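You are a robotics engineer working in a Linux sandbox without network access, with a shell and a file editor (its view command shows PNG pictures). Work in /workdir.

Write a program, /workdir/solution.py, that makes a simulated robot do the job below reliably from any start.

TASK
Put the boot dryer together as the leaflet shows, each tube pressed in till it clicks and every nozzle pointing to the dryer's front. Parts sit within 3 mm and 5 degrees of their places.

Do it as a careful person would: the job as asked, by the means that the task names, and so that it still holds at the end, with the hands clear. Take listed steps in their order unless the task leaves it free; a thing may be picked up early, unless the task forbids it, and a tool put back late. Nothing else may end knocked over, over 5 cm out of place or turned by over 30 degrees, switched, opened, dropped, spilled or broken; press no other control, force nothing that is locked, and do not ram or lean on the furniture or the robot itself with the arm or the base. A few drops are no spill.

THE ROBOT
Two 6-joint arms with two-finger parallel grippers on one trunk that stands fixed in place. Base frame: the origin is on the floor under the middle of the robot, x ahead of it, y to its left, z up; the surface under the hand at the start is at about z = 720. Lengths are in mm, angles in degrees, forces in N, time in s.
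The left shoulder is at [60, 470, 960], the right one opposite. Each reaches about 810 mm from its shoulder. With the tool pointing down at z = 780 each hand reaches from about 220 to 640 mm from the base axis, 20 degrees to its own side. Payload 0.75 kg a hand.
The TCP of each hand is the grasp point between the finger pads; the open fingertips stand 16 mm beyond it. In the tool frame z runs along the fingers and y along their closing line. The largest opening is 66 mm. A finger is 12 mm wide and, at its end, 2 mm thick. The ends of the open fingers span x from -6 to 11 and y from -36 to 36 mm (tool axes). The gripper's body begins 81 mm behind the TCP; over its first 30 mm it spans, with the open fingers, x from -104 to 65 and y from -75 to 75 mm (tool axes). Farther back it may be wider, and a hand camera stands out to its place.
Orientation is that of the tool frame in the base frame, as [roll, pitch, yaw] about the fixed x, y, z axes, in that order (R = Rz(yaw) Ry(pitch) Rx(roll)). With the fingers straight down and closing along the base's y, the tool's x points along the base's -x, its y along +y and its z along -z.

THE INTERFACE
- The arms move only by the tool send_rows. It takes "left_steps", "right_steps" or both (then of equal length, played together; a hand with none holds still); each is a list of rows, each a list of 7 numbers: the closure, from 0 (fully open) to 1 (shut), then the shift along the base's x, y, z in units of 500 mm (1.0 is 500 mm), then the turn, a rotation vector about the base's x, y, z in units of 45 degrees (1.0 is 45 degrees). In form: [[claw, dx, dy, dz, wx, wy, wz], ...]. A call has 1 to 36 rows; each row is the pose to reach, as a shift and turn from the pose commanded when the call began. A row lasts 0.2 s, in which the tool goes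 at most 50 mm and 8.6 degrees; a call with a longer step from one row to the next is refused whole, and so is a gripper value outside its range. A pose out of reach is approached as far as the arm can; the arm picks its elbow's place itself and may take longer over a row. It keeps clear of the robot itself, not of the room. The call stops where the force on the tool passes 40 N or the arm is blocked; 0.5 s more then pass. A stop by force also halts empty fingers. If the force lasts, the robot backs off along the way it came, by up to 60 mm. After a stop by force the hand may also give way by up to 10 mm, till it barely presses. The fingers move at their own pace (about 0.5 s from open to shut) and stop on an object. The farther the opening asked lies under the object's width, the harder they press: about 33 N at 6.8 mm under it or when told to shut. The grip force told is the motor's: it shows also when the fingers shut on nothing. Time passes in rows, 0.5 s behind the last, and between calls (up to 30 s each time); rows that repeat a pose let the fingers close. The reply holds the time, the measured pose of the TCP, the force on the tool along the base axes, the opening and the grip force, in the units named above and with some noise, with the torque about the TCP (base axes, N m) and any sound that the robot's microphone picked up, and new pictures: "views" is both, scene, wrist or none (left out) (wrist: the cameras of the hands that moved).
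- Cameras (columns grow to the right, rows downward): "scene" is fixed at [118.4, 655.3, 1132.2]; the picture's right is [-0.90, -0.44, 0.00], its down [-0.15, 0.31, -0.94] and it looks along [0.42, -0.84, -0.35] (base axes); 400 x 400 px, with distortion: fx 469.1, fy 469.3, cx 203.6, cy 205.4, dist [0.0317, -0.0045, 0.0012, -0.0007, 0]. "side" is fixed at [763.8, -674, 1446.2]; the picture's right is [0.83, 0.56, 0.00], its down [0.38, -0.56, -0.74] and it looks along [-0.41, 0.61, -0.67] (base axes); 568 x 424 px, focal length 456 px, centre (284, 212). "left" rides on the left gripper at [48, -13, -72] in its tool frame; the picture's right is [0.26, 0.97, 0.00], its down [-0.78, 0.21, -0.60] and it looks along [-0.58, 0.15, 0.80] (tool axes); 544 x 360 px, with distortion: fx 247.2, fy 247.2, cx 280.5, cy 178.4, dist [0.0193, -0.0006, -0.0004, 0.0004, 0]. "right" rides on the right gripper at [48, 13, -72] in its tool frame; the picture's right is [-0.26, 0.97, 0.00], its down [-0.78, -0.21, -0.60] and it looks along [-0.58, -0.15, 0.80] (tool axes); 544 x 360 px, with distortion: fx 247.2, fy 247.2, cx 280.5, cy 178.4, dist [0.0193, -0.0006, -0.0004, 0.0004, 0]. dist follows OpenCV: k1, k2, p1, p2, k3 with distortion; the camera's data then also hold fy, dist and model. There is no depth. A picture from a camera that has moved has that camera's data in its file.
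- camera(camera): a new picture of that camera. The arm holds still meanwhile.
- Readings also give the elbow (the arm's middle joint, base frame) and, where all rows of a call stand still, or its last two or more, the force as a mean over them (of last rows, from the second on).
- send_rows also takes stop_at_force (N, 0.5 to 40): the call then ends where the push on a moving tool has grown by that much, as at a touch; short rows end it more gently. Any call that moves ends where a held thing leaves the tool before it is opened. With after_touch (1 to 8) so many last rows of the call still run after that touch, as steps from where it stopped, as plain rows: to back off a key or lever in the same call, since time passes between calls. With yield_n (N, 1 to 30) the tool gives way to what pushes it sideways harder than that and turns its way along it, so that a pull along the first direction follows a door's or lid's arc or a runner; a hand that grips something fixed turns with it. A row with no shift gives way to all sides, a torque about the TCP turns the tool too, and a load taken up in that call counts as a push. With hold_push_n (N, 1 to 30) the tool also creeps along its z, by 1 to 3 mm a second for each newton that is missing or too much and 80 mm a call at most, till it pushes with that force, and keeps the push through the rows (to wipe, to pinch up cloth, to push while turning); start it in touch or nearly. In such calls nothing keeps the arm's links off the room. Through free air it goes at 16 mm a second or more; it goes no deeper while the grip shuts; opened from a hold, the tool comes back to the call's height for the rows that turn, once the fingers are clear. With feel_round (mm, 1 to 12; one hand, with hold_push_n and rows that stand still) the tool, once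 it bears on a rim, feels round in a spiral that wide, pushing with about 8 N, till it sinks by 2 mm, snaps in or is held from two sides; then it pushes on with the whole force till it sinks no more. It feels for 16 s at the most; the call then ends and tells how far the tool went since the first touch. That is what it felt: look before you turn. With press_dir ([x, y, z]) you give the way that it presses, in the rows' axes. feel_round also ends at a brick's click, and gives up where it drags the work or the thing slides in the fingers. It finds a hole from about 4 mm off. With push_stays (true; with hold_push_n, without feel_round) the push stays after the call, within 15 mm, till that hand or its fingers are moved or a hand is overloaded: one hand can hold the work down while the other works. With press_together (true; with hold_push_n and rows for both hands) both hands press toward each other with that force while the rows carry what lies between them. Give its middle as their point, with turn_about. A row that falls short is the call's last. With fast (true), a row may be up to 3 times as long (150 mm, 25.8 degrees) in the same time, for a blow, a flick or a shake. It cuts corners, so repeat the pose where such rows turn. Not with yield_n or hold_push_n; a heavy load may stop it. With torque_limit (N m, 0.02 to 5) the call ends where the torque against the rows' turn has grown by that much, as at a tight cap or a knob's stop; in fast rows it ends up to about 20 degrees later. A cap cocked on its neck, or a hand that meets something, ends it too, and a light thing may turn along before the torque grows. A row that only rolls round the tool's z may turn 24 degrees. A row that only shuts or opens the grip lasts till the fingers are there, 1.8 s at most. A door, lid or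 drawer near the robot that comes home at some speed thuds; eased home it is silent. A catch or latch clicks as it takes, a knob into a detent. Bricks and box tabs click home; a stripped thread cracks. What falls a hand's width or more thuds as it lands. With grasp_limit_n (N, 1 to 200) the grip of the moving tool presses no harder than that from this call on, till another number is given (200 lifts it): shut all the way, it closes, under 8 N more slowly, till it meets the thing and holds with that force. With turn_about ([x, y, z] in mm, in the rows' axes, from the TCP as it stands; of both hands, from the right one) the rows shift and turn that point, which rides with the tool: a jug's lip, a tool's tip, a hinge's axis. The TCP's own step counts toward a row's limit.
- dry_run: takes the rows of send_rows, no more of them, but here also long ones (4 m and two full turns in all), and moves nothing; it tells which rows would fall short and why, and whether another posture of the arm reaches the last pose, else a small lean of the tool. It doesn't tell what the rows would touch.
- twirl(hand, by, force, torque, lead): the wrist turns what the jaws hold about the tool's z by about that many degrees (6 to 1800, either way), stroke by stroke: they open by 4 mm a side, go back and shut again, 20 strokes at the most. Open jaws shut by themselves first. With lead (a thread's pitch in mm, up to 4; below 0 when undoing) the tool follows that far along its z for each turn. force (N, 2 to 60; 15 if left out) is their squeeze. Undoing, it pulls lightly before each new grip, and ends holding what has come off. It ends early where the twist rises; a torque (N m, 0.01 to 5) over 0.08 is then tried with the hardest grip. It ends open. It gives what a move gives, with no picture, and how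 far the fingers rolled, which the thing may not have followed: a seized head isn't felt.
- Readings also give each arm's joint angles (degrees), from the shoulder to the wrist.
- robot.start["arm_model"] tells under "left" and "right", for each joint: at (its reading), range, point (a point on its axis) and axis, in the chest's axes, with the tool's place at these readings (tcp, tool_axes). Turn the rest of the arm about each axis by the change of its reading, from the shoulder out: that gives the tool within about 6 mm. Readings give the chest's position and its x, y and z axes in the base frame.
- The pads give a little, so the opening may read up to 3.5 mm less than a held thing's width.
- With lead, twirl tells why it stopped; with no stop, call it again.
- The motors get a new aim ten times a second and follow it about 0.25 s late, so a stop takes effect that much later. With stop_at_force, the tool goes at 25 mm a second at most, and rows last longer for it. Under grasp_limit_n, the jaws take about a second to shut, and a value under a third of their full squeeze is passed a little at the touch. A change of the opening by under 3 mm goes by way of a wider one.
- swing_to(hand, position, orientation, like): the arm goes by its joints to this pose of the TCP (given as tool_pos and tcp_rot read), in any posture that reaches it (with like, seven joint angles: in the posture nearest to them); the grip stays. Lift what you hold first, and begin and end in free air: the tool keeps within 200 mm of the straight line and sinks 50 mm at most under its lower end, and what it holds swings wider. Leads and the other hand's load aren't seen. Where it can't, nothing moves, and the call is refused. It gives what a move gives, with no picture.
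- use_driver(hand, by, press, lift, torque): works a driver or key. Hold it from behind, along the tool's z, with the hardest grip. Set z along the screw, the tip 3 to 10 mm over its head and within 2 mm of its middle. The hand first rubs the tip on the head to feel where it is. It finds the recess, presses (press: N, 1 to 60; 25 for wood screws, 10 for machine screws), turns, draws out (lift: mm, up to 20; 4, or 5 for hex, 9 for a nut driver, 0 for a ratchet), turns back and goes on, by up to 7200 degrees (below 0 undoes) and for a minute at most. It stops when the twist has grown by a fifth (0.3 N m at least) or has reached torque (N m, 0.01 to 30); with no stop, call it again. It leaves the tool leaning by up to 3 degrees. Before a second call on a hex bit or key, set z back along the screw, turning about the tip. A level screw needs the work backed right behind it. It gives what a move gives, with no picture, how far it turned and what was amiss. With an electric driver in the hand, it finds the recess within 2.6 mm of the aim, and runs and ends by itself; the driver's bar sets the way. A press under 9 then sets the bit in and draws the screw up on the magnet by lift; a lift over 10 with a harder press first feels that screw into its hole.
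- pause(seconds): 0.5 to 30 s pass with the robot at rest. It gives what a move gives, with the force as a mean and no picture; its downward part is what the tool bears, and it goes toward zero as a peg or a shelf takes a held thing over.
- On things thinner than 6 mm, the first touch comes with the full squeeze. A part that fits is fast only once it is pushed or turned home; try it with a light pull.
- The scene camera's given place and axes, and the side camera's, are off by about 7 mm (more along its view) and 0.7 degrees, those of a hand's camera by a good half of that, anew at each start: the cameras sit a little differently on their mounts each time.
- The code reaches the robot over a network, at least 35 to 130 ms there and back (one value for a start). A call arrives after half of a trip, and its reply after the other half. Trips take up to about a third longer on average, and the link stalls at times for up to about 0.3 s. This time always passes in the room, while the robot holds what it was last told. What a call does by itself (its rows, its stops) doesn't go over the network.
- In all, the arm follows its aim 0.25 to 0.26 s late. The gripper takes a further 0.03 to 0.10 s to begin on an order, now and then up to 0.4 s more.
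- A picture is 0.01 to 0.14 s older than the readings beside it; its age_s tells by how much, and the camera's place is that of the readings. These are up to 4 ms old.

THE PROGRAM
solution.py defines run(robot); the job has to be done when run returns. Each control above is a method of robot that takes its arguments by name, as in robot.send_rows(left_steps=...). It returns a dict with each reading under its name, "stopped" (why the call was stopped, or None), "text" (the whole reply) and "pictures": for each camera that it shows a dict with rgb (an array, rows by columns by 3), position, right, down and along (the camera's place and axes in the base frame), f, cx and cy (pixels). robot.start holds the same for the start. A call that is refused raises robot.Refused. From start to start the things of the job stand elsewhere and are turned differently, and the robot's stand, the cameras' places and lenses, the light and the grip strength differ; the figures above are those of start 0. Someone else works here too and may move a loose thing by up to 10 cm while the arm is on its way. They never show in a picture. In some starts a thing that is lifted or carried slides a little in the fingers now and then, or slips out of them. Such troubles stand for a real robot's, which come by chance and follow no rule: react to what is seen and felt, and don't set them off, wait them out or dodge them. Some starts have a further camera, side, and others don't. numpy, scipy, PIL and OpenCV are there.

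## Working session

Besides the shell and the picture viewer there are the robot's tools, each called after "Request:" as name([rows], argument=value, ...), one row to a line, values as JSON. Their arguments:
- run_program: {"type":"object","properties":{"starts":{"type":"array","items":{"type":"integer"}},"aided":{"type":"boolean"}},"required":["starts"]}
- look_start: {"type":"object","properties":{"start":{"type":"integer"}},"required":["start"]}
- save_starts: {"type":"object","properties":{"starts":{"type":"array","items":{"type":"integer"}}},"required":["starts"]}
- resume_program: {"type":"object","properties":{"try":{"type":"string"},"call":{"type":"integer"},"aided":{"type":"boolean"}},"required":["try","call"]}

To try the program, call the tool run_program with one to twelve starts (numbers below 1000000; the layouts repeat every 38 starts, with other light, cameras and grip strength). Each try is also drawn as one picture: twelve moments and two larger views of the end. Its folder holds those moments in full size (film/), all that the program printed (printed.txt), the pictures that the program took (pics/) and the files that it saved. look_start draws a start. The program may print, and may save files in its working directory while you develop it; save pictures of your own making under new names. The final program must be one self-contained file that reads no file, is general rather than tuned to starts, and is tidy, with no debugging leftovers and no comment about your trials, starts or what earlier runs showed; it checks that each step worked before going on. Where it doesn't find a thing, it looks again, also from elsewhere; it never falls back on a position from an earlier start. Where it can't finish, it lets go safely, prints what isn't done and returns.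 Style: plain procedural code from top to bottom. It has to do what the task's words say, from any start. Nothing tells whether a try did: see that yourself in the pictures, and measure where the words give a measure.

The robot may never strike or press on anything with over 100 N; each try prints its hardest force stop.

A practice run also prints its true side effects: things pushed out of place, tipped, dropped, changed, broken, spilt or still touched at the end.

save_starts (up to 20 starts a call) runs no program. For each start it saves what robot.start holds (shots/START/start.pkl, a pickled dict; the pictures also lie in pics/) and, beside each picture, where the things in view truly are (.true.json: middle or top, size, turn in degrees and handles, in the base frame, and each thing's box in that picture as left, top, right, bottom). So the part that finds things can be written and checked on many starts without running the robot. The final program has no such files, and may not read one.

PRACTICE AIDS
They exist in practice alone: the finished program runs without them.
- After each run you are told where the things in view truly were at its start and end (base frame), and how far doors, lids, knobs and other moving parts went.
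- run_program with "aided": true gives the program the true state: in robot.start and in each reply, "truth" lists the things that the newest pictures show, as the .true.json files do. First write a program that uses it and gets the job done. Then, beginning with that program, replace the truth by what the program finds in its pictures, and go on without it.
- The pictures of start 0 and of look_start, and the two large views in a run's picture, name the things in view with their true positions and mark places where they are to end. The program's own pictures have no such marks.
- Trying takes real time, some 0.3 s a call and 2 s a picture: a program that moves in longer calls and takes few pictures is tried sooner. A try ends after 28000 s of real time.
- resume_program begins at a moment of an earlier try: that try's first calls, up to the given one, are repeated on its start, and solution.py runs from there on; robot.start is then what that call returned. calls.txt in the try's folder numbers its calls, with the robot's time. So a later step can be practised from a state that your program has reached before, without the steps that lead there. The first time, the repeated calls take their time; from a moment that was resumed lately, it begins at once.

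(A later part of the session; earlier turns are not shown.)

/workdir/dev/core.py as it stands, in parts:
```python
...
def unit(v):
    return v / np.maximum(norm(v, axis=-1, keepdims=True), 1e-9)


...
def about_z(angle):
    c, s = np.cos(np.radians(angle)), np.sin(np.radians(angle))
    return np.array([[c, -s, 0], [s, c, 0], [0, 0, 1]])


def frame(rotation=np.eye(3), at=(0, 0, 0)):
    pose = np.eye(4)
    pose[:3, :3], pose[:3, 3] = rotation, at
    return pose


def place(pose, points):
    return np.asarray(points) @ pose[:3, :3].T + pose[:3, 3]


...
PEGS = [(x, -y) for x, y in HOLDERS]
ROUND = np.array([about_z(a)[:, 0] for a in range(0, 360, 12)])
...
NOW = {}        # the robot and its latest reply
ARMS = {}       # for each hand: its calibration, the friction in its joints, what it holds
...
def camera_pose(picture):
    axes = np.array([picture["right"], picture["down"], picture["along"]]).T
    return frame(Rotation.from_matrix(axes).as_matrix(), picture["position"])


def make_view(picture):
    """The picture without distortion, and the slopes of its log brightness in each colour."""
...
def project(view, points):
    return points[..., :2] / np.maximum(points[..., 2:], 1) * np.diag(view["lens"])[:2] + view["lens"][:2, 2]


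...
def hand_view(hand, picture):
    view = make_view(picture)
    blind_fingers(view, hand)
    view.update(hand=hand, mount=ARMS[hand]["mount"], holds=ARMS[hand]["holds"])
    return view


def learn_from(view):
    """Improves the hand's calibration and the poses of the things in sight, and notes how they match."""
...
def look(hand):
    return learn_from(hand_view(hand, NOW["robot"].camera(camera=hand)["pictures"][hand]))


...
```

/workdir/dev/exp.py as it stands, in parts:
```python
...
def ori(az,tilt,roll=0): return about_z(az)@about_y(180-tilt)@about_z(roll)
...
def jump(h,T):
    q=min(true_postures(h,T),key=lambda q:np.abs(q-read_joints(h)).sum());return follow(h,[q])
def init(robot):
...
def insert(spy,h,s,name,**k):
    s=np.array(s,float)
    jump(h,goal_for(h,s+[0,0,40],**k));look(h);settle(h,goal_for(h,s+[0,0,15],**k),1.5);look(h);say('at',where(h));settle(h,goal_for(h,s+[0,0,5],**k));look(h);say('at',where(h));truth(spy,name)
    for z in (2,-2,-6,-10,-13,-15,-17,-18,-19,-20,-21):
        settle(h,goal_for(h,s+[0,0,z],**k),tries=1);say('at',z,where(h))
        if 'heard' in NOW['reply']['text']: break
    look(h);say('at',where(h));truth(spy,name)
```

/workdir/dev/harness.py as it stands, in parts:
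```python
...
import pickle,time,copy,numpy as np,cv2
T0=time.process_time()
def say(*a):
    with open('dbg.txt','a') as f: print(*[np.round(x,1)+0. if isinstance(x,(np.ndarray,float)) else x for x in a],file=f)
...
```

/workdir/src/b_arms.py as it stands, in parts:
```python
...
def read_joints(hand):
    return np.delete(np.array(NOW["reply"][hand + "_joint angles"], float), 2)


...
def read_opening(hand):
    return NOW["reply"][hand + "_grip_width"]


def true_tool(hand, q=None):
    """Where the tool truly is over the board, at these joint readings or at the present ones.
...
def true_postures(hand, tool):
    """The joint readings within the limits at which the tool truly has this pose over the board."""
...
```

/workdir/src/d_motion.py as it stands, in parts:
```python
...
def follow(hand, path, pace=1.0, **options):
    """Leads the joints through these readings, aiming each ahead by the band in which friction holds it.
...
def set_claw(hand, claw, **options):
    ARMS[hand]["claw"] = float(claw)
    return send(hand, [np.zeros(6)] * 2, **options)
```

View /workdir/v/o.jpg

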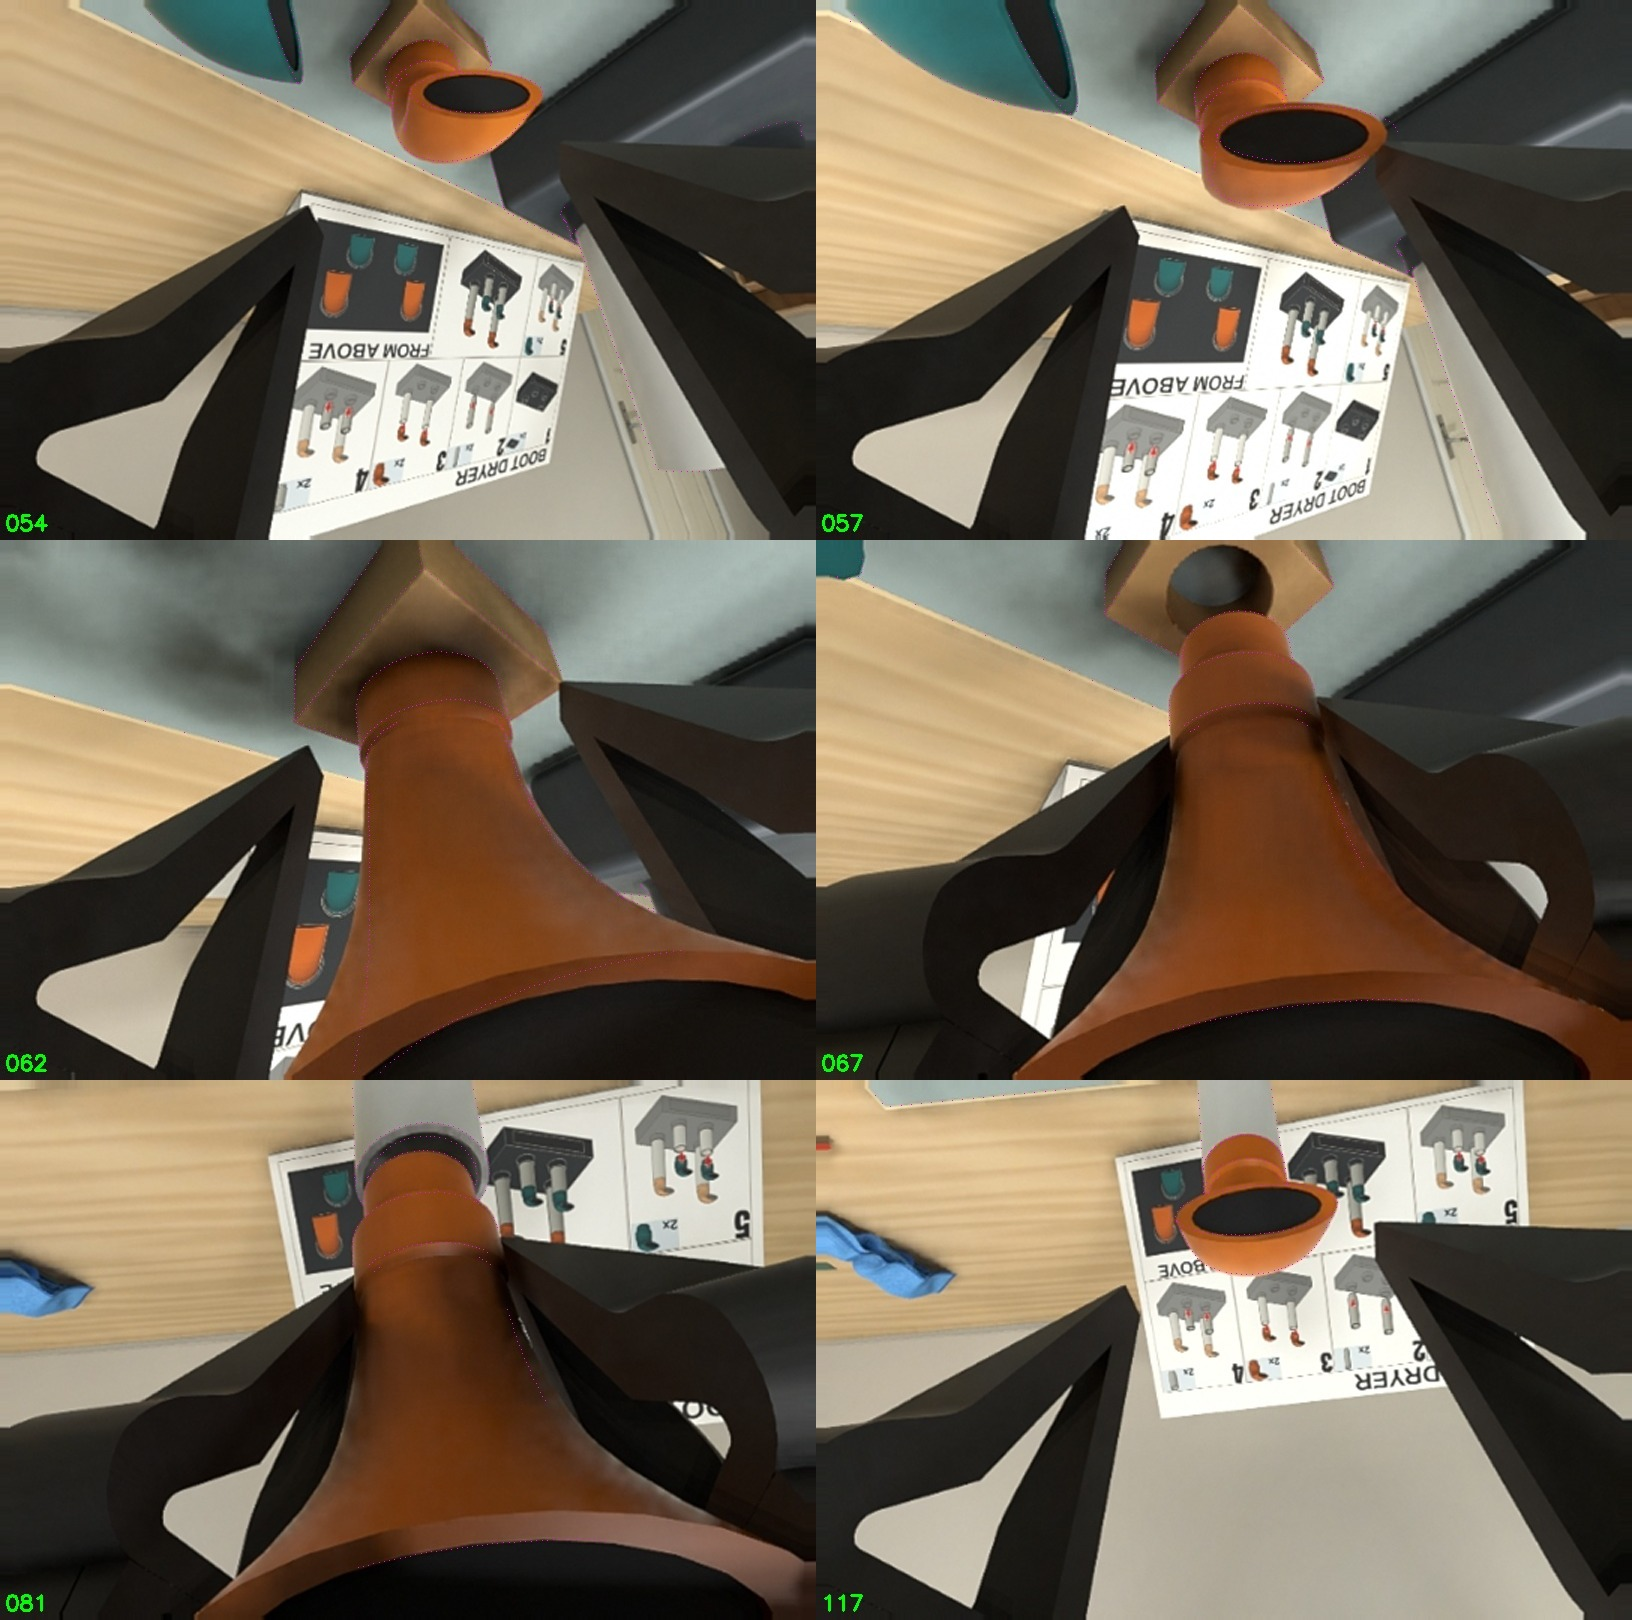

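```bash
cd /workdir; sed -i 's/^T0=time.process_time()/T0=time.process_time();np.set_printoptions(suppress=True,linewidth=200)/' dev/harness.py
cat > solution.py <<'E'
import sys;sys.path.insert(0,'/workdir/dev')
from exp import *
def run(robot):
    spy=init(robot);log=[]
    def shot(h,tag):
        r=spy.camera(camera=h);v=S.learn_from(hand_view(h,r['pictures'][h]));o='left' if h=='right' else 'right'
        log.append(dict(tag=tag,rgb=v['rgb'],lens=v['lens'],camera=v['camera'],other=true_tool(o),q=read_joints(o),b=NOW['b'],w=read_opening(o)))
    def aim(h,eye,target,spin):
        z=unit(np.array(target,float)-eye);best=None
        for a in range(0,360,10):
            x=unit(np.cross(z,[.01,.02,1]));R=np.array([x,np.cross(z,x),z]).T@about_z(a)
            T=frame(R,eye)@ARMS[h]['mount']
            for q in true_postures(h,T):
                c=np.abs(q-read_joints(h)).sum()+spin*T[2,2]*100
                if best is None or c<best[0]: best=c,q
        if best: follow(h,[best[1]])
        else: say('no aim',eye)
    jump('right',frame(ori(10,0),(-100,-350,330)));look('right')
    jump('left',frame(ori(-30,-10),(-60,215,300)));look('left')
    for az in (0,-90):
        jump('left',frame(ori(az,0),(-60,130,250)));look('left')
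        aim('right',np.array([-60,-170,310.]),(-60,130,310),0);shot('right',f'az{az}')
        set_claw('left',.45);shot('right',f'az{az}c');set_claw('left',0)
    jump('left',frame(ori(-30,0),(-60,330,330)))
    for eye,t in (((-80,-250,420),(-220,-100,100)),((-100,-100,300),(-230,-100,60)),((-80,-300,420),(-250,-450,100)),((0,-250,430),(230,0,100)),((0,-100,430),(0,200,0))):
        aim('right',np.array(eye,float),t,1);shot('right','env')
    for c in ('scene','side'):
        p=spy.camera(camera=c)['pictures'][c];v=make_view(p)
        log.append(dict(tag=c,rgb=v['rgb'],lens=v['lens'],camera=inv(frame(at=-NOW['b'])@camera_pose(p)),b=NOW['b']))
    pickle.dump(log,open('env.pkl','wb'))
E
```

```text
(no output)
```

Request:
run_program(starts=[9], aided=true)

```text
start 9: the program ran to its end; ended at 49 s after 31 calls; force stops 0; side effects: none; picture: runs/009_start9/film.png
truly, at the start (base frame, mm): orange nozzle middle [461.0, -255.0, 781.0], turned -55.0 degrees; orange nozzle middle [352.0, -365.0, 781.0], turned -30.0 degrees; teal nozzle middle [470.0, -344.0, 774.0], turned -140.0 degrees; teal nozzle middle [353.0, -242.0, 774.0], turned -115.0 degrees; long dryer tube middle [475.0, 290.0, 809.0], turned -90.0 degrees; long dryer tube middle [360.0, 185.0, 809.0], turned -90.0 degrees; short dryer tube middle [475.0, 185.0, 777.0], turned -90.0 degrees; short dryer tube middle [360.0, 290.0, 777.0], turned -90.0 degrees; boot dryer base middle [420.0, -30.0, 769.0], turned -90.0 degrees; boot dryer work board middle [390.0, -30.0, 735.0], turned -90.0 degrees; leaflet middle [696.0, -99.0, 853.0], turned -94.0 degrees
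truly, at the end (base frame, mm): orange nozzle middle [461.0, -255.0, 781.0], turned -55.0 degrees; orange nozzle middle [352.0, -365.0, 781.0], turned -30.0 degrees; teal nozzle middle [470.0, -344.0, 774.0], turned -140.0 degrees; teal nozzle middle [353.0, -242.0, 774.0], turned -115.0 degrees; long dryer tube middle [475.0, 290.0, 809.0], turned -90.0 degrees; long dryer tube middle [360.0, 185.0, 809.0], turned -90.0 degrees; short dryer tube middle [475.0, 185.0, 777.0], turned -90.0 degrees; short dryer tube middle [360.0, 290.0, 777.0], turned -90.0 degrees; boot dryer base middle [420.0, -30.0, 769.0], turned -90.0 degrees; boot dryer work board middle [390.0, -30.0, 735.0], turned -90.0 degrees; leaflet middle [696.0, -99.0, 853.0], turned -94.0 degrees
```

```bash
cd /workdir; cat $(ls -d runs/*|tail -1)/dbg.txt | cut -c1-200; cat > tools/g.py <<'E'
import sys;sys.path.insert(0,'/workdir/dev')
from core import *
import pickle
L=pickle.load(open('/workdir/runs/009_start9/env.pkl','rb'))
ims=[]
for l in L[:4]:
    T=l['camera']@l['other'];k=2.6
    a,z=np.meshgrid(np.arange(-130,130,1/k),np.arange(-260,30,1/k))
    P=np.stack([a,0*a,z] if l['tag'].startswith('az0') else [0*a,a,z],-1)
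    uv=project(l,place(T,P)).astype(np.float32)
    im=cv2.remap(l['rgb'][:,:,::-1].copy(),uv,None,cv2.INTER_CUBIC);im=(255*(im/255.)**.6).astype(np.uint8)
    for x in range(-120,130,20): cv2.line(im,(int((x+130)*k),0),(int((x+130)*k),2000),(0,255,0),1);cv2.putText(im,str(x),(int((x+130)*k)-12,12),0,.4,(0,0,255),1)
    for x in range(-260,30,20): cv2.line(im,(0,int((x+260)*k)),(2000,int((x+260)*k)),(0,255,0),1);cv2.putText(im,str(x),(0,int((x+260)*k)),0,.4,(0,0,255),1)
    ims.append(im);print(l['tag'],inv(T)[:3,3].round(),l['w'])
cv2.imwrite('/workdir/v/g.jpg',np.vstack([np.hstack(ims[::2]),np.hstack(ims[1::2])]))
E
python tools/g.py
```

```text
mount left 0.9
mount right 0.9
  #0 look l dtool [-1.3 -4.7  0.9 -2.  -1.  -0.7] bo:0.74/69 ba:0.77/315 lo:0.82/127 lo:0.38/6 sh:0.63/89 sh:0.75/88 cpu 2
  #0 look r dtool [ 1.7  4.   0.1 -1.4 -3.1 -1. ] bo:0.73/260 ba:0.80/411 sh:0.45/10 or:0.80/74 or:0.84/69 te:0.00/2 te:0.76/57 cpu 3
  #1 send_ r 5.9 10 [319.9, -378.5, 1063.6] F [7.1, 1.9, 4.6] w 65.7 0.1 q [ 17. -15. 106.   4.  91.   6.]  
  #2 look r dtool [ 0.7 -1.  -0.3 -0.2  0.   0. ] bo:0.76/216 ba:0.76/66 or:0.65/14 or:0.78/75 te:0.61/67 te:0.68/73 cpu 4
  #3 send_ l 8.4 7 [358.8, 188.9, 1029.7] F [-7.1, 6.6, -4.1] w 66.0 0.0 q [ 42.  19.  71.   2. 102.  13.]  
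  #4 look l dtool [-0.2 -0.2 -0.3  0.2  0.   0.2] bo:0.87/97 ba:0.85/106 lo:0.88/108 lo:0.77/38 sh:0.86/82 sh:0.89/85 cpu 4
  #5 send_ l 10.8 7 [362.2, 106.3, 978.5] F [-6.0, 7.9, -2.1] w 66.0 0.1 q [51. 26. 69. -1. 88. 51.]  
  #6 look l dtool [ 0.3  0.   0.3  0.  -0.1 -0.1] bo:0.80/58 ba:0.81/433 lo:0.86/138 lo:0.49/2 sh:0.76/93 sh:0.77/87 cpu 4
  #7 send_ r 15.7 19 [367.0, -114.3, 1047.3] F [-9.9, -4.4, -0.7] w 65.7 0.2 q [ 25.  24.  89.  75.  91. -64.]  
  #8 look r dtool [ 0.6 -1.2 -0.8  0.2  0.  -0.3] bo:0.81/67 ba:0.72/219 lo:0.61/91 lo:0.53/21 sh:0.62/66 cpu 6
  #9 send_ l 18.3 2 [364.3, 105.3, 978.5] F [0.8, 0.1, 3.0] w 36.3 0.0 q [51. 26. 69. -1. 88. 51.]  
  #10 look r dtool [-0.1 -0.2 -0.4  0.   0.  -0.1] bo:0.82/67 ba:0.73/220 lo:0.59/92 lo:0.65/21 sh:0.60/66 cpu 6
  #11 send_ l 20.0 2 [364.0, 105.1, 978.3] F [0.7, -1.0, 2.4] w 65.6 0.0 q [51. 26. 69. -1. 88. 51.]  
  #12 send_ l 23.8 16 [359.7, 106.2, 984.1] F [-2.1, 3.0, -4.4] w 65.6 0.1 q [ 50.  26.  68.   1.  89. -39.]  
  #13 look l dtool [-0.1  0.3 -0.3 -0.1  0.   0.1] bo:0.77/219 ba:0.83/493 sh:0.81/41 or:0.81/58 or:0.85/48 te:0.70/24 te:0.77/57 cpu 7
  #14 send_ r 25.5 2 [367.2, -112.1, 1054.1] F [0.5, 0.6, -5.8] w 65.7 0.1 q [ 25.  24.  88.  75.  91. -64.]  
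  #15 look r dtool [ 0.2 -0.1 -0.3  0.   0.   0. ] bo:0.80/63 ba:0.73/188 lo:0.66/93 lo:0.58/25 sh:0.59/67 cpu 7
  #16 send_ l 27.1 2 [360.0, 106.4, 984.6] F [-1.6, 0.9, -3.8] w 35.6 0.0 q [ 50.  26.  68.   1.  89. -39.]  
  #17 look r dtool [-0.1  0.  -0.2  0.   0.   0. ] bo:0.81/63 ba:0.75/186 lo:0.65/92 lo:0.56/25 sh:0.63/67 cpu 7
  #18 send_ l 28.8 2 [360.1, 106.5, 985.0] F [-2.2, 0.7, -4.1] w 66.0 0.1 q [ 50.  26.  68.   1.  89. -39.]  
  #19 send_ l 31.6 11 [359.1, 300.2, 1062.0] F [9.2, -5.8, 2.3] w 66.0 0.0 q [30. -2. 92. -2. 92.  1.]  
  #20 send_ r 35.4 16 [303.0, -248.0, 1080.9] F [0.5, -0.1, -4.9] w 65.7 0.0 q [ 39.  12.  75.   6. 120. -76.]  
  #21 look r dtool [-0.3  0.2  0.3 -0.1  0.  -0.1] bo:0.82/186 ba:0.79/109 or:0.81/57 or:0.57/15 te:0.79/65 cpu 8
  #22 send_ r 38.1 8 [269.0, -137.7, 951.4] F [-6.6, -11.6, -0.5] w 65.7 0.1 q [ 59.  36.  66.  -3. 116. -75.]  
  #23 look r dtool [0.6 0.1 0.4 0.  0.  0. ] bo:0.84/70 ba:0.84/121 te:0.69/37 cpu 8
  #24 send_ r 41.4 11 [300.2, -368.7, 1080.2] F [6.0, 7.7, 1.9] w 65.7 0.2 q [  45.   -2.  100.  -33.  115. -119.]  
  #25 look r dtool [ 0.   0.1 -0.5  0.1  0.1  0.1] bo:0.70/138 or:0.81/71 te:0.75/37 te:0.66/48 cpu 9
  #26 send_ r 45.5 15 [463.8, -243.5, 1078.5] F [-6.1, -6.1, -3.1] w 65.7 0.1 q [ 42.   1.  95. -36.  58. -65.]  
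  #27 look r dtool [0.1 0.2 0.  0.  0.  0. ] bo:0.77/125 ba:0.75/276 lo:0.46/26 lo:0.68/34 sh:0.60/53 sh:0.34/5 or:0.86/47 te:0.92/34 cpu 9
  #28 send_ r 48.4 9 [420.8, -86.2, 1077.1] F [-7.0, -7.8, -3.8] w 65.7 0.1 q [  52.   11.   80.  -17.   56. -106.]  
  #29 look r dtool [-0.3  0.3 -0.8  0.   0.2  0.1] bo:0.75/141 ba:0.84/398 lo:0.50/83 lo:0.36/14 sh:0.60/64 sh:0.69/31 or:0.82/16 cpu 9
az0 [   1. -301.  -59.] 66.0
az0c [   1. -301.  -58.] 36.3
az-90 [-301.   -1.  -54.] 65.6
az-90c [-301.   -1.  -54.] 35.6
```

View /workdir/v/g.jpg

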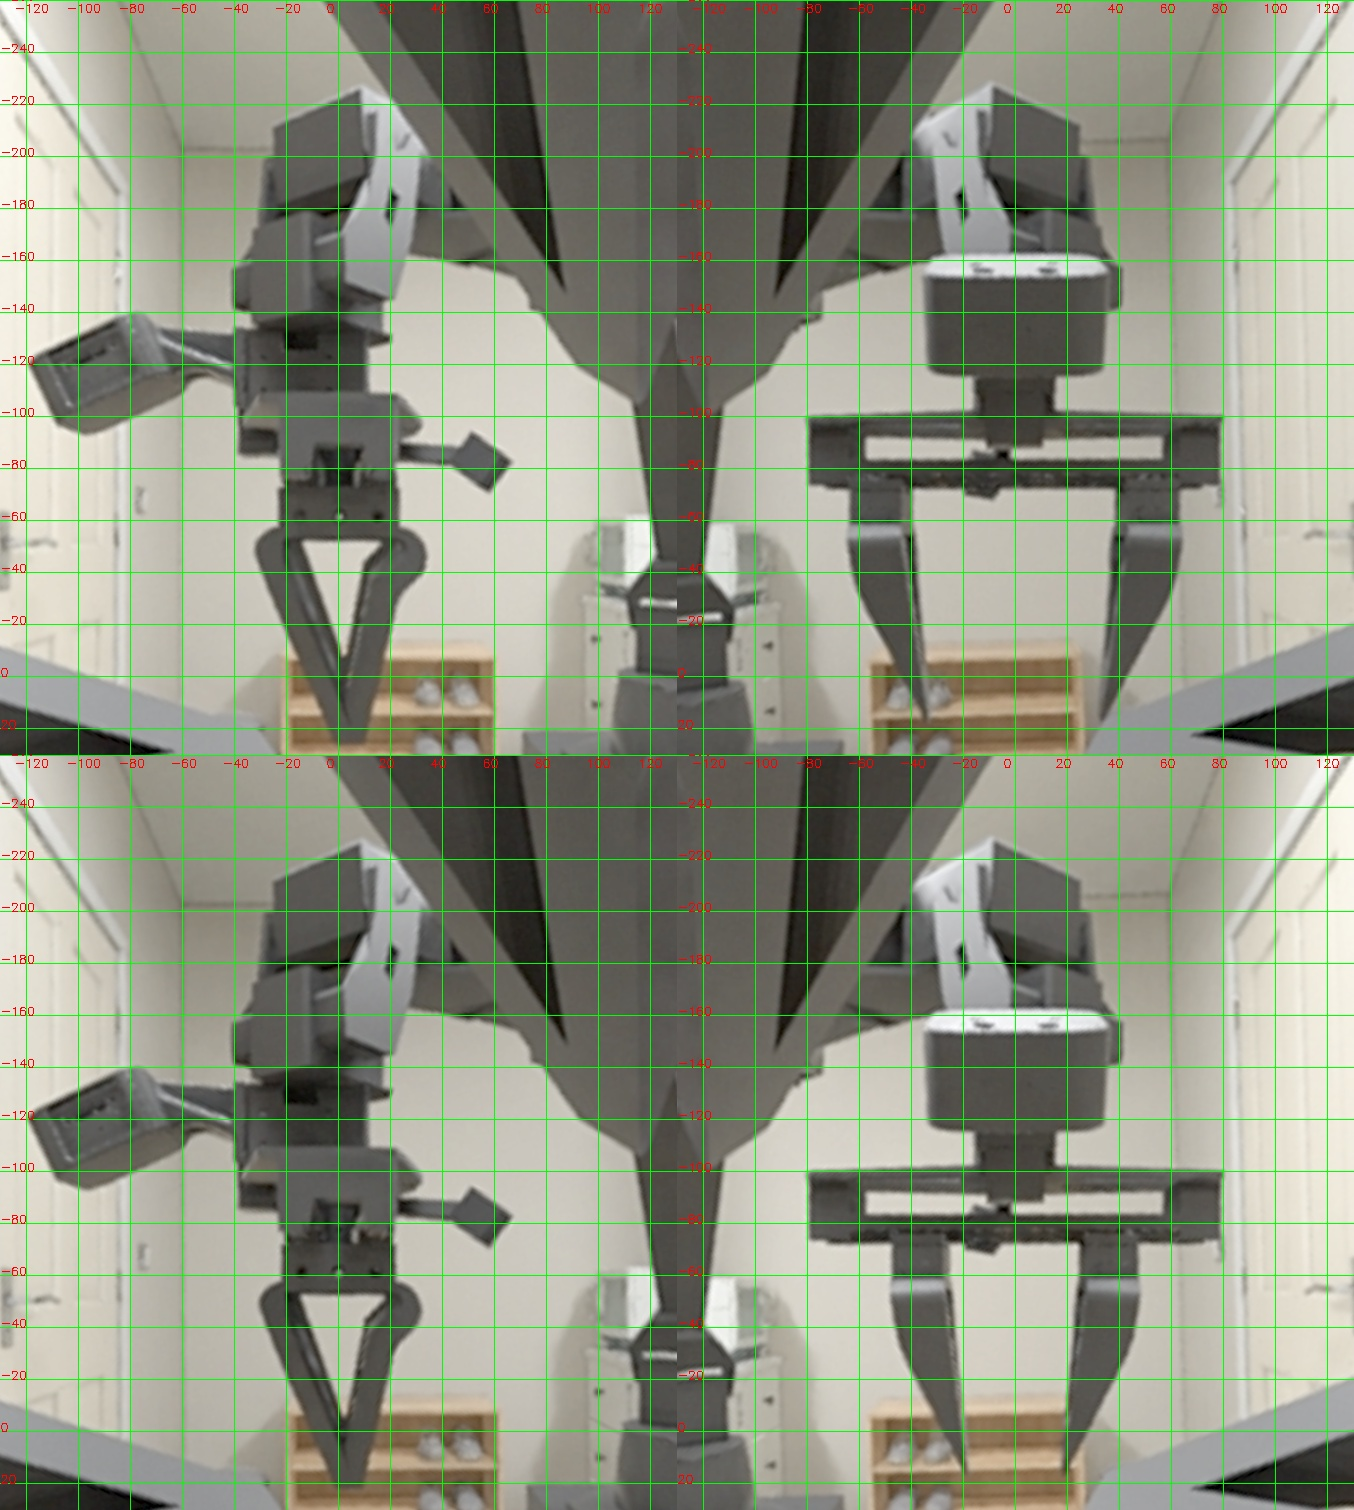

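```bash
cd /workdir; cat > tools/g2.py <<'E'
import sys;sys.path.insert(0,'/workdir/dev')
from core import *
import pickle
L=pickle.load(open('/workdir/runs/009_start9/env.pkl','rb'))
ims=[]
for l in L[4:9]+L[10:]:
    im=cv2.resize((255*(l['rgb'][:,:,::-1]/255.)**.7).astype(np.uint8),None,fx=1.5,fy=1.5)
    def seg(a,b,c):
        P=place(l['camera'],np.linspace(a,b,200)-l['b']);P=P[P[:,2]>20]
        for p in project(l,P): cv2.circle(im,tuple(int(x) for x in (p+.5)*1.5-.5),0,c,-1)
    x,z,z0=[float(v) for v in sys.argv[1:4]]
    seg([x,-700,z],[x,700,z],(0,255,0));seg([x,-700,z0],[x,700,z0],(0,0,255))
    for p in PEGS:
        for zz in (0,20):
            for q in project(l,place(l['camera'],ROUND*11+[*p,zz])): cv2.circle(im,tuple(int(x) for x in (q+.5)*1.5-.5),0,(255,0,255),-1)
    ims.append(im[:540,:816] if l['tag']!='side' else im[60:600,:816])
cv2.imwrite('/workdir/v/g.jpg',np.vstack([np.hstack(ims[i:i+2]) for i in (0,2,4)]))
E
python tools/g2.py 200 833 800
```

```text
(no output)
```

View /workdir/v/g.jpg

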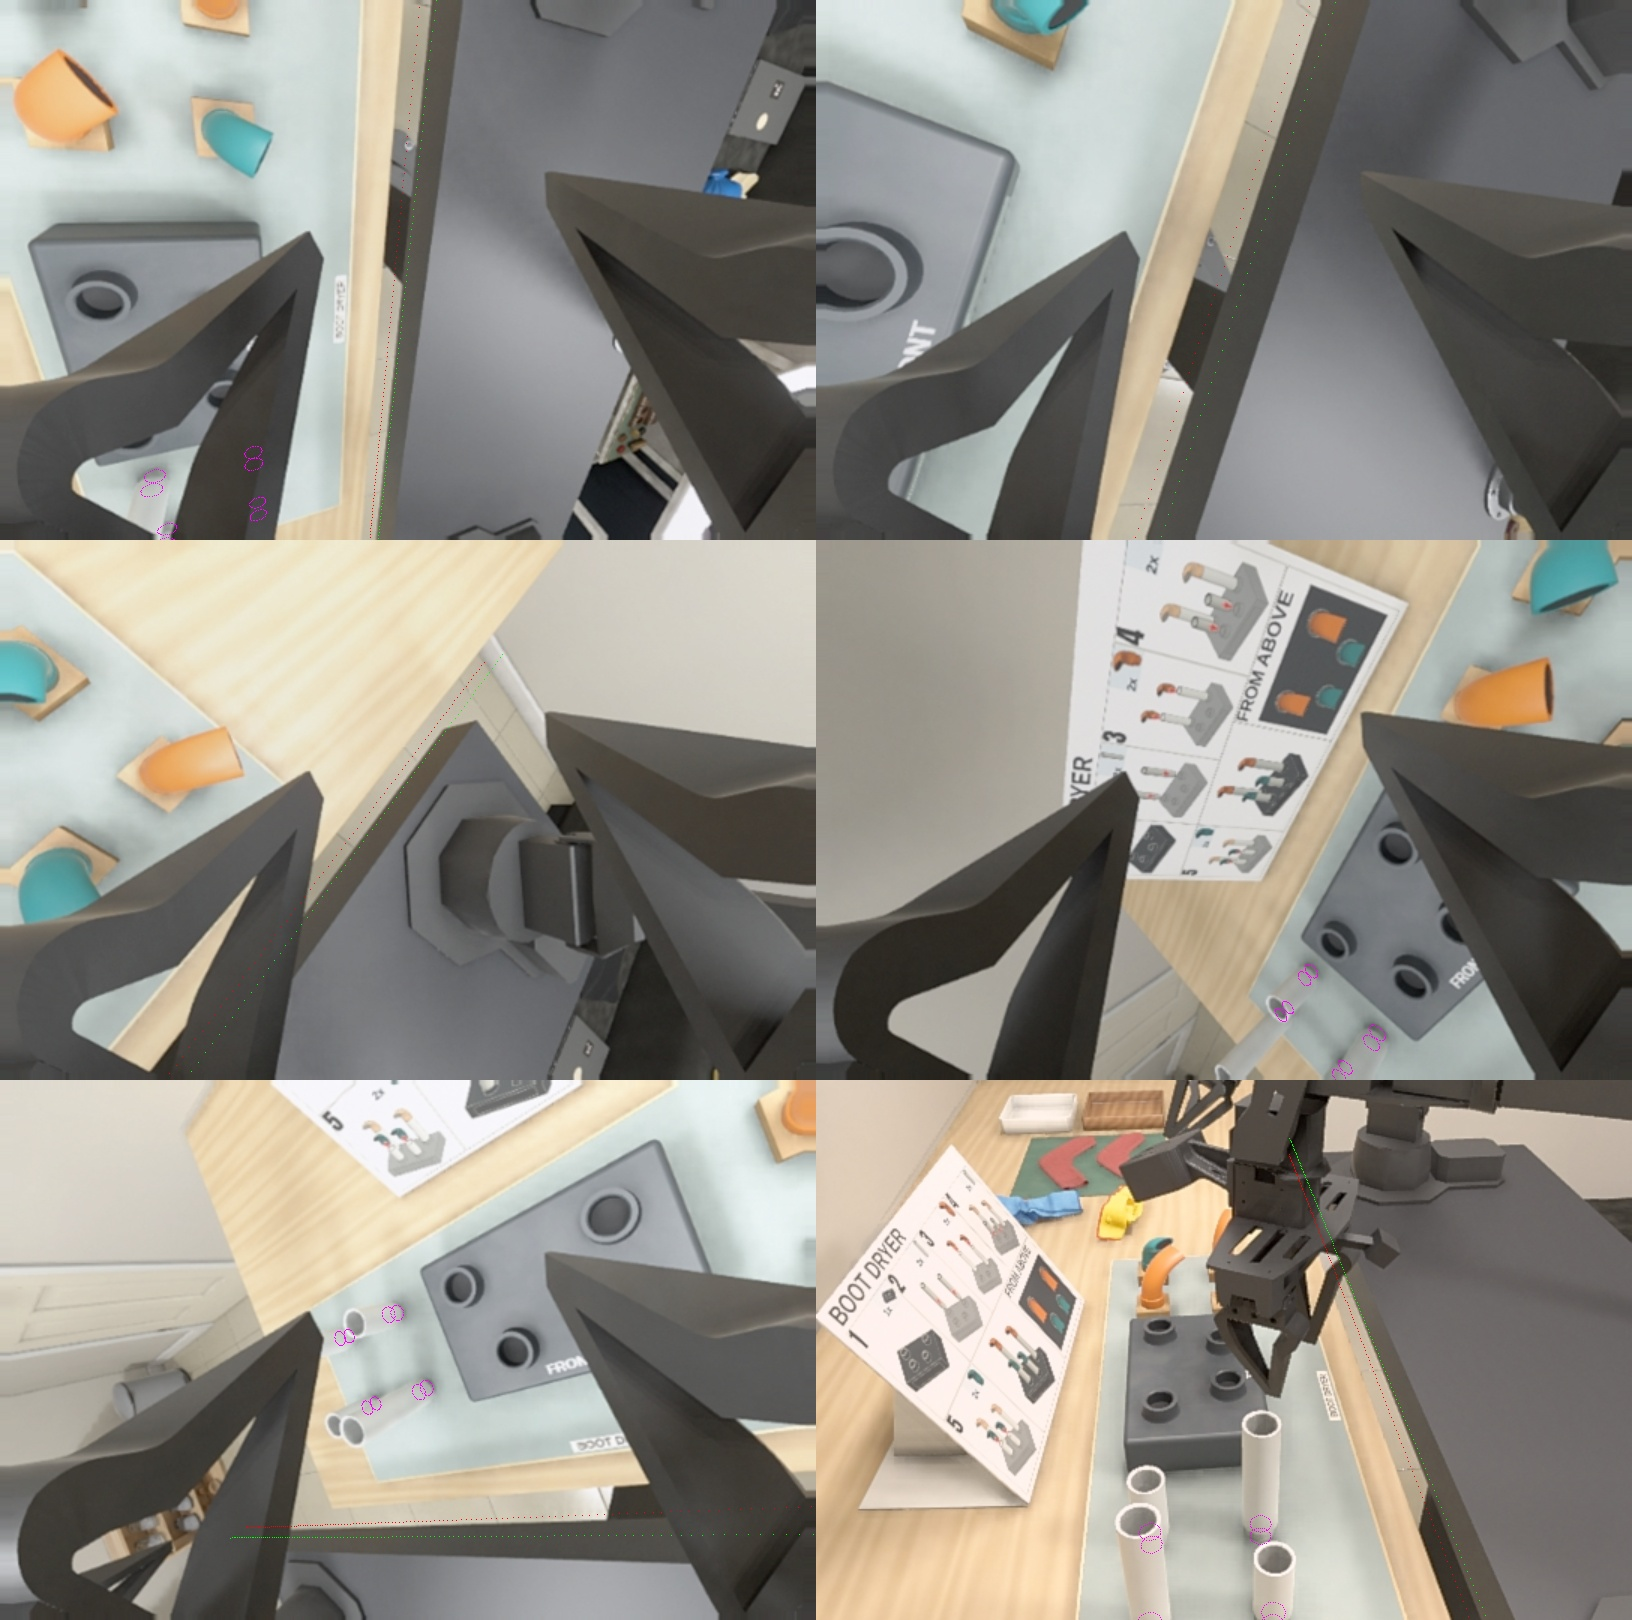

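```bash
cd /workdir; python tools/g2.py 175 833 773
```

```text
(no output)
```

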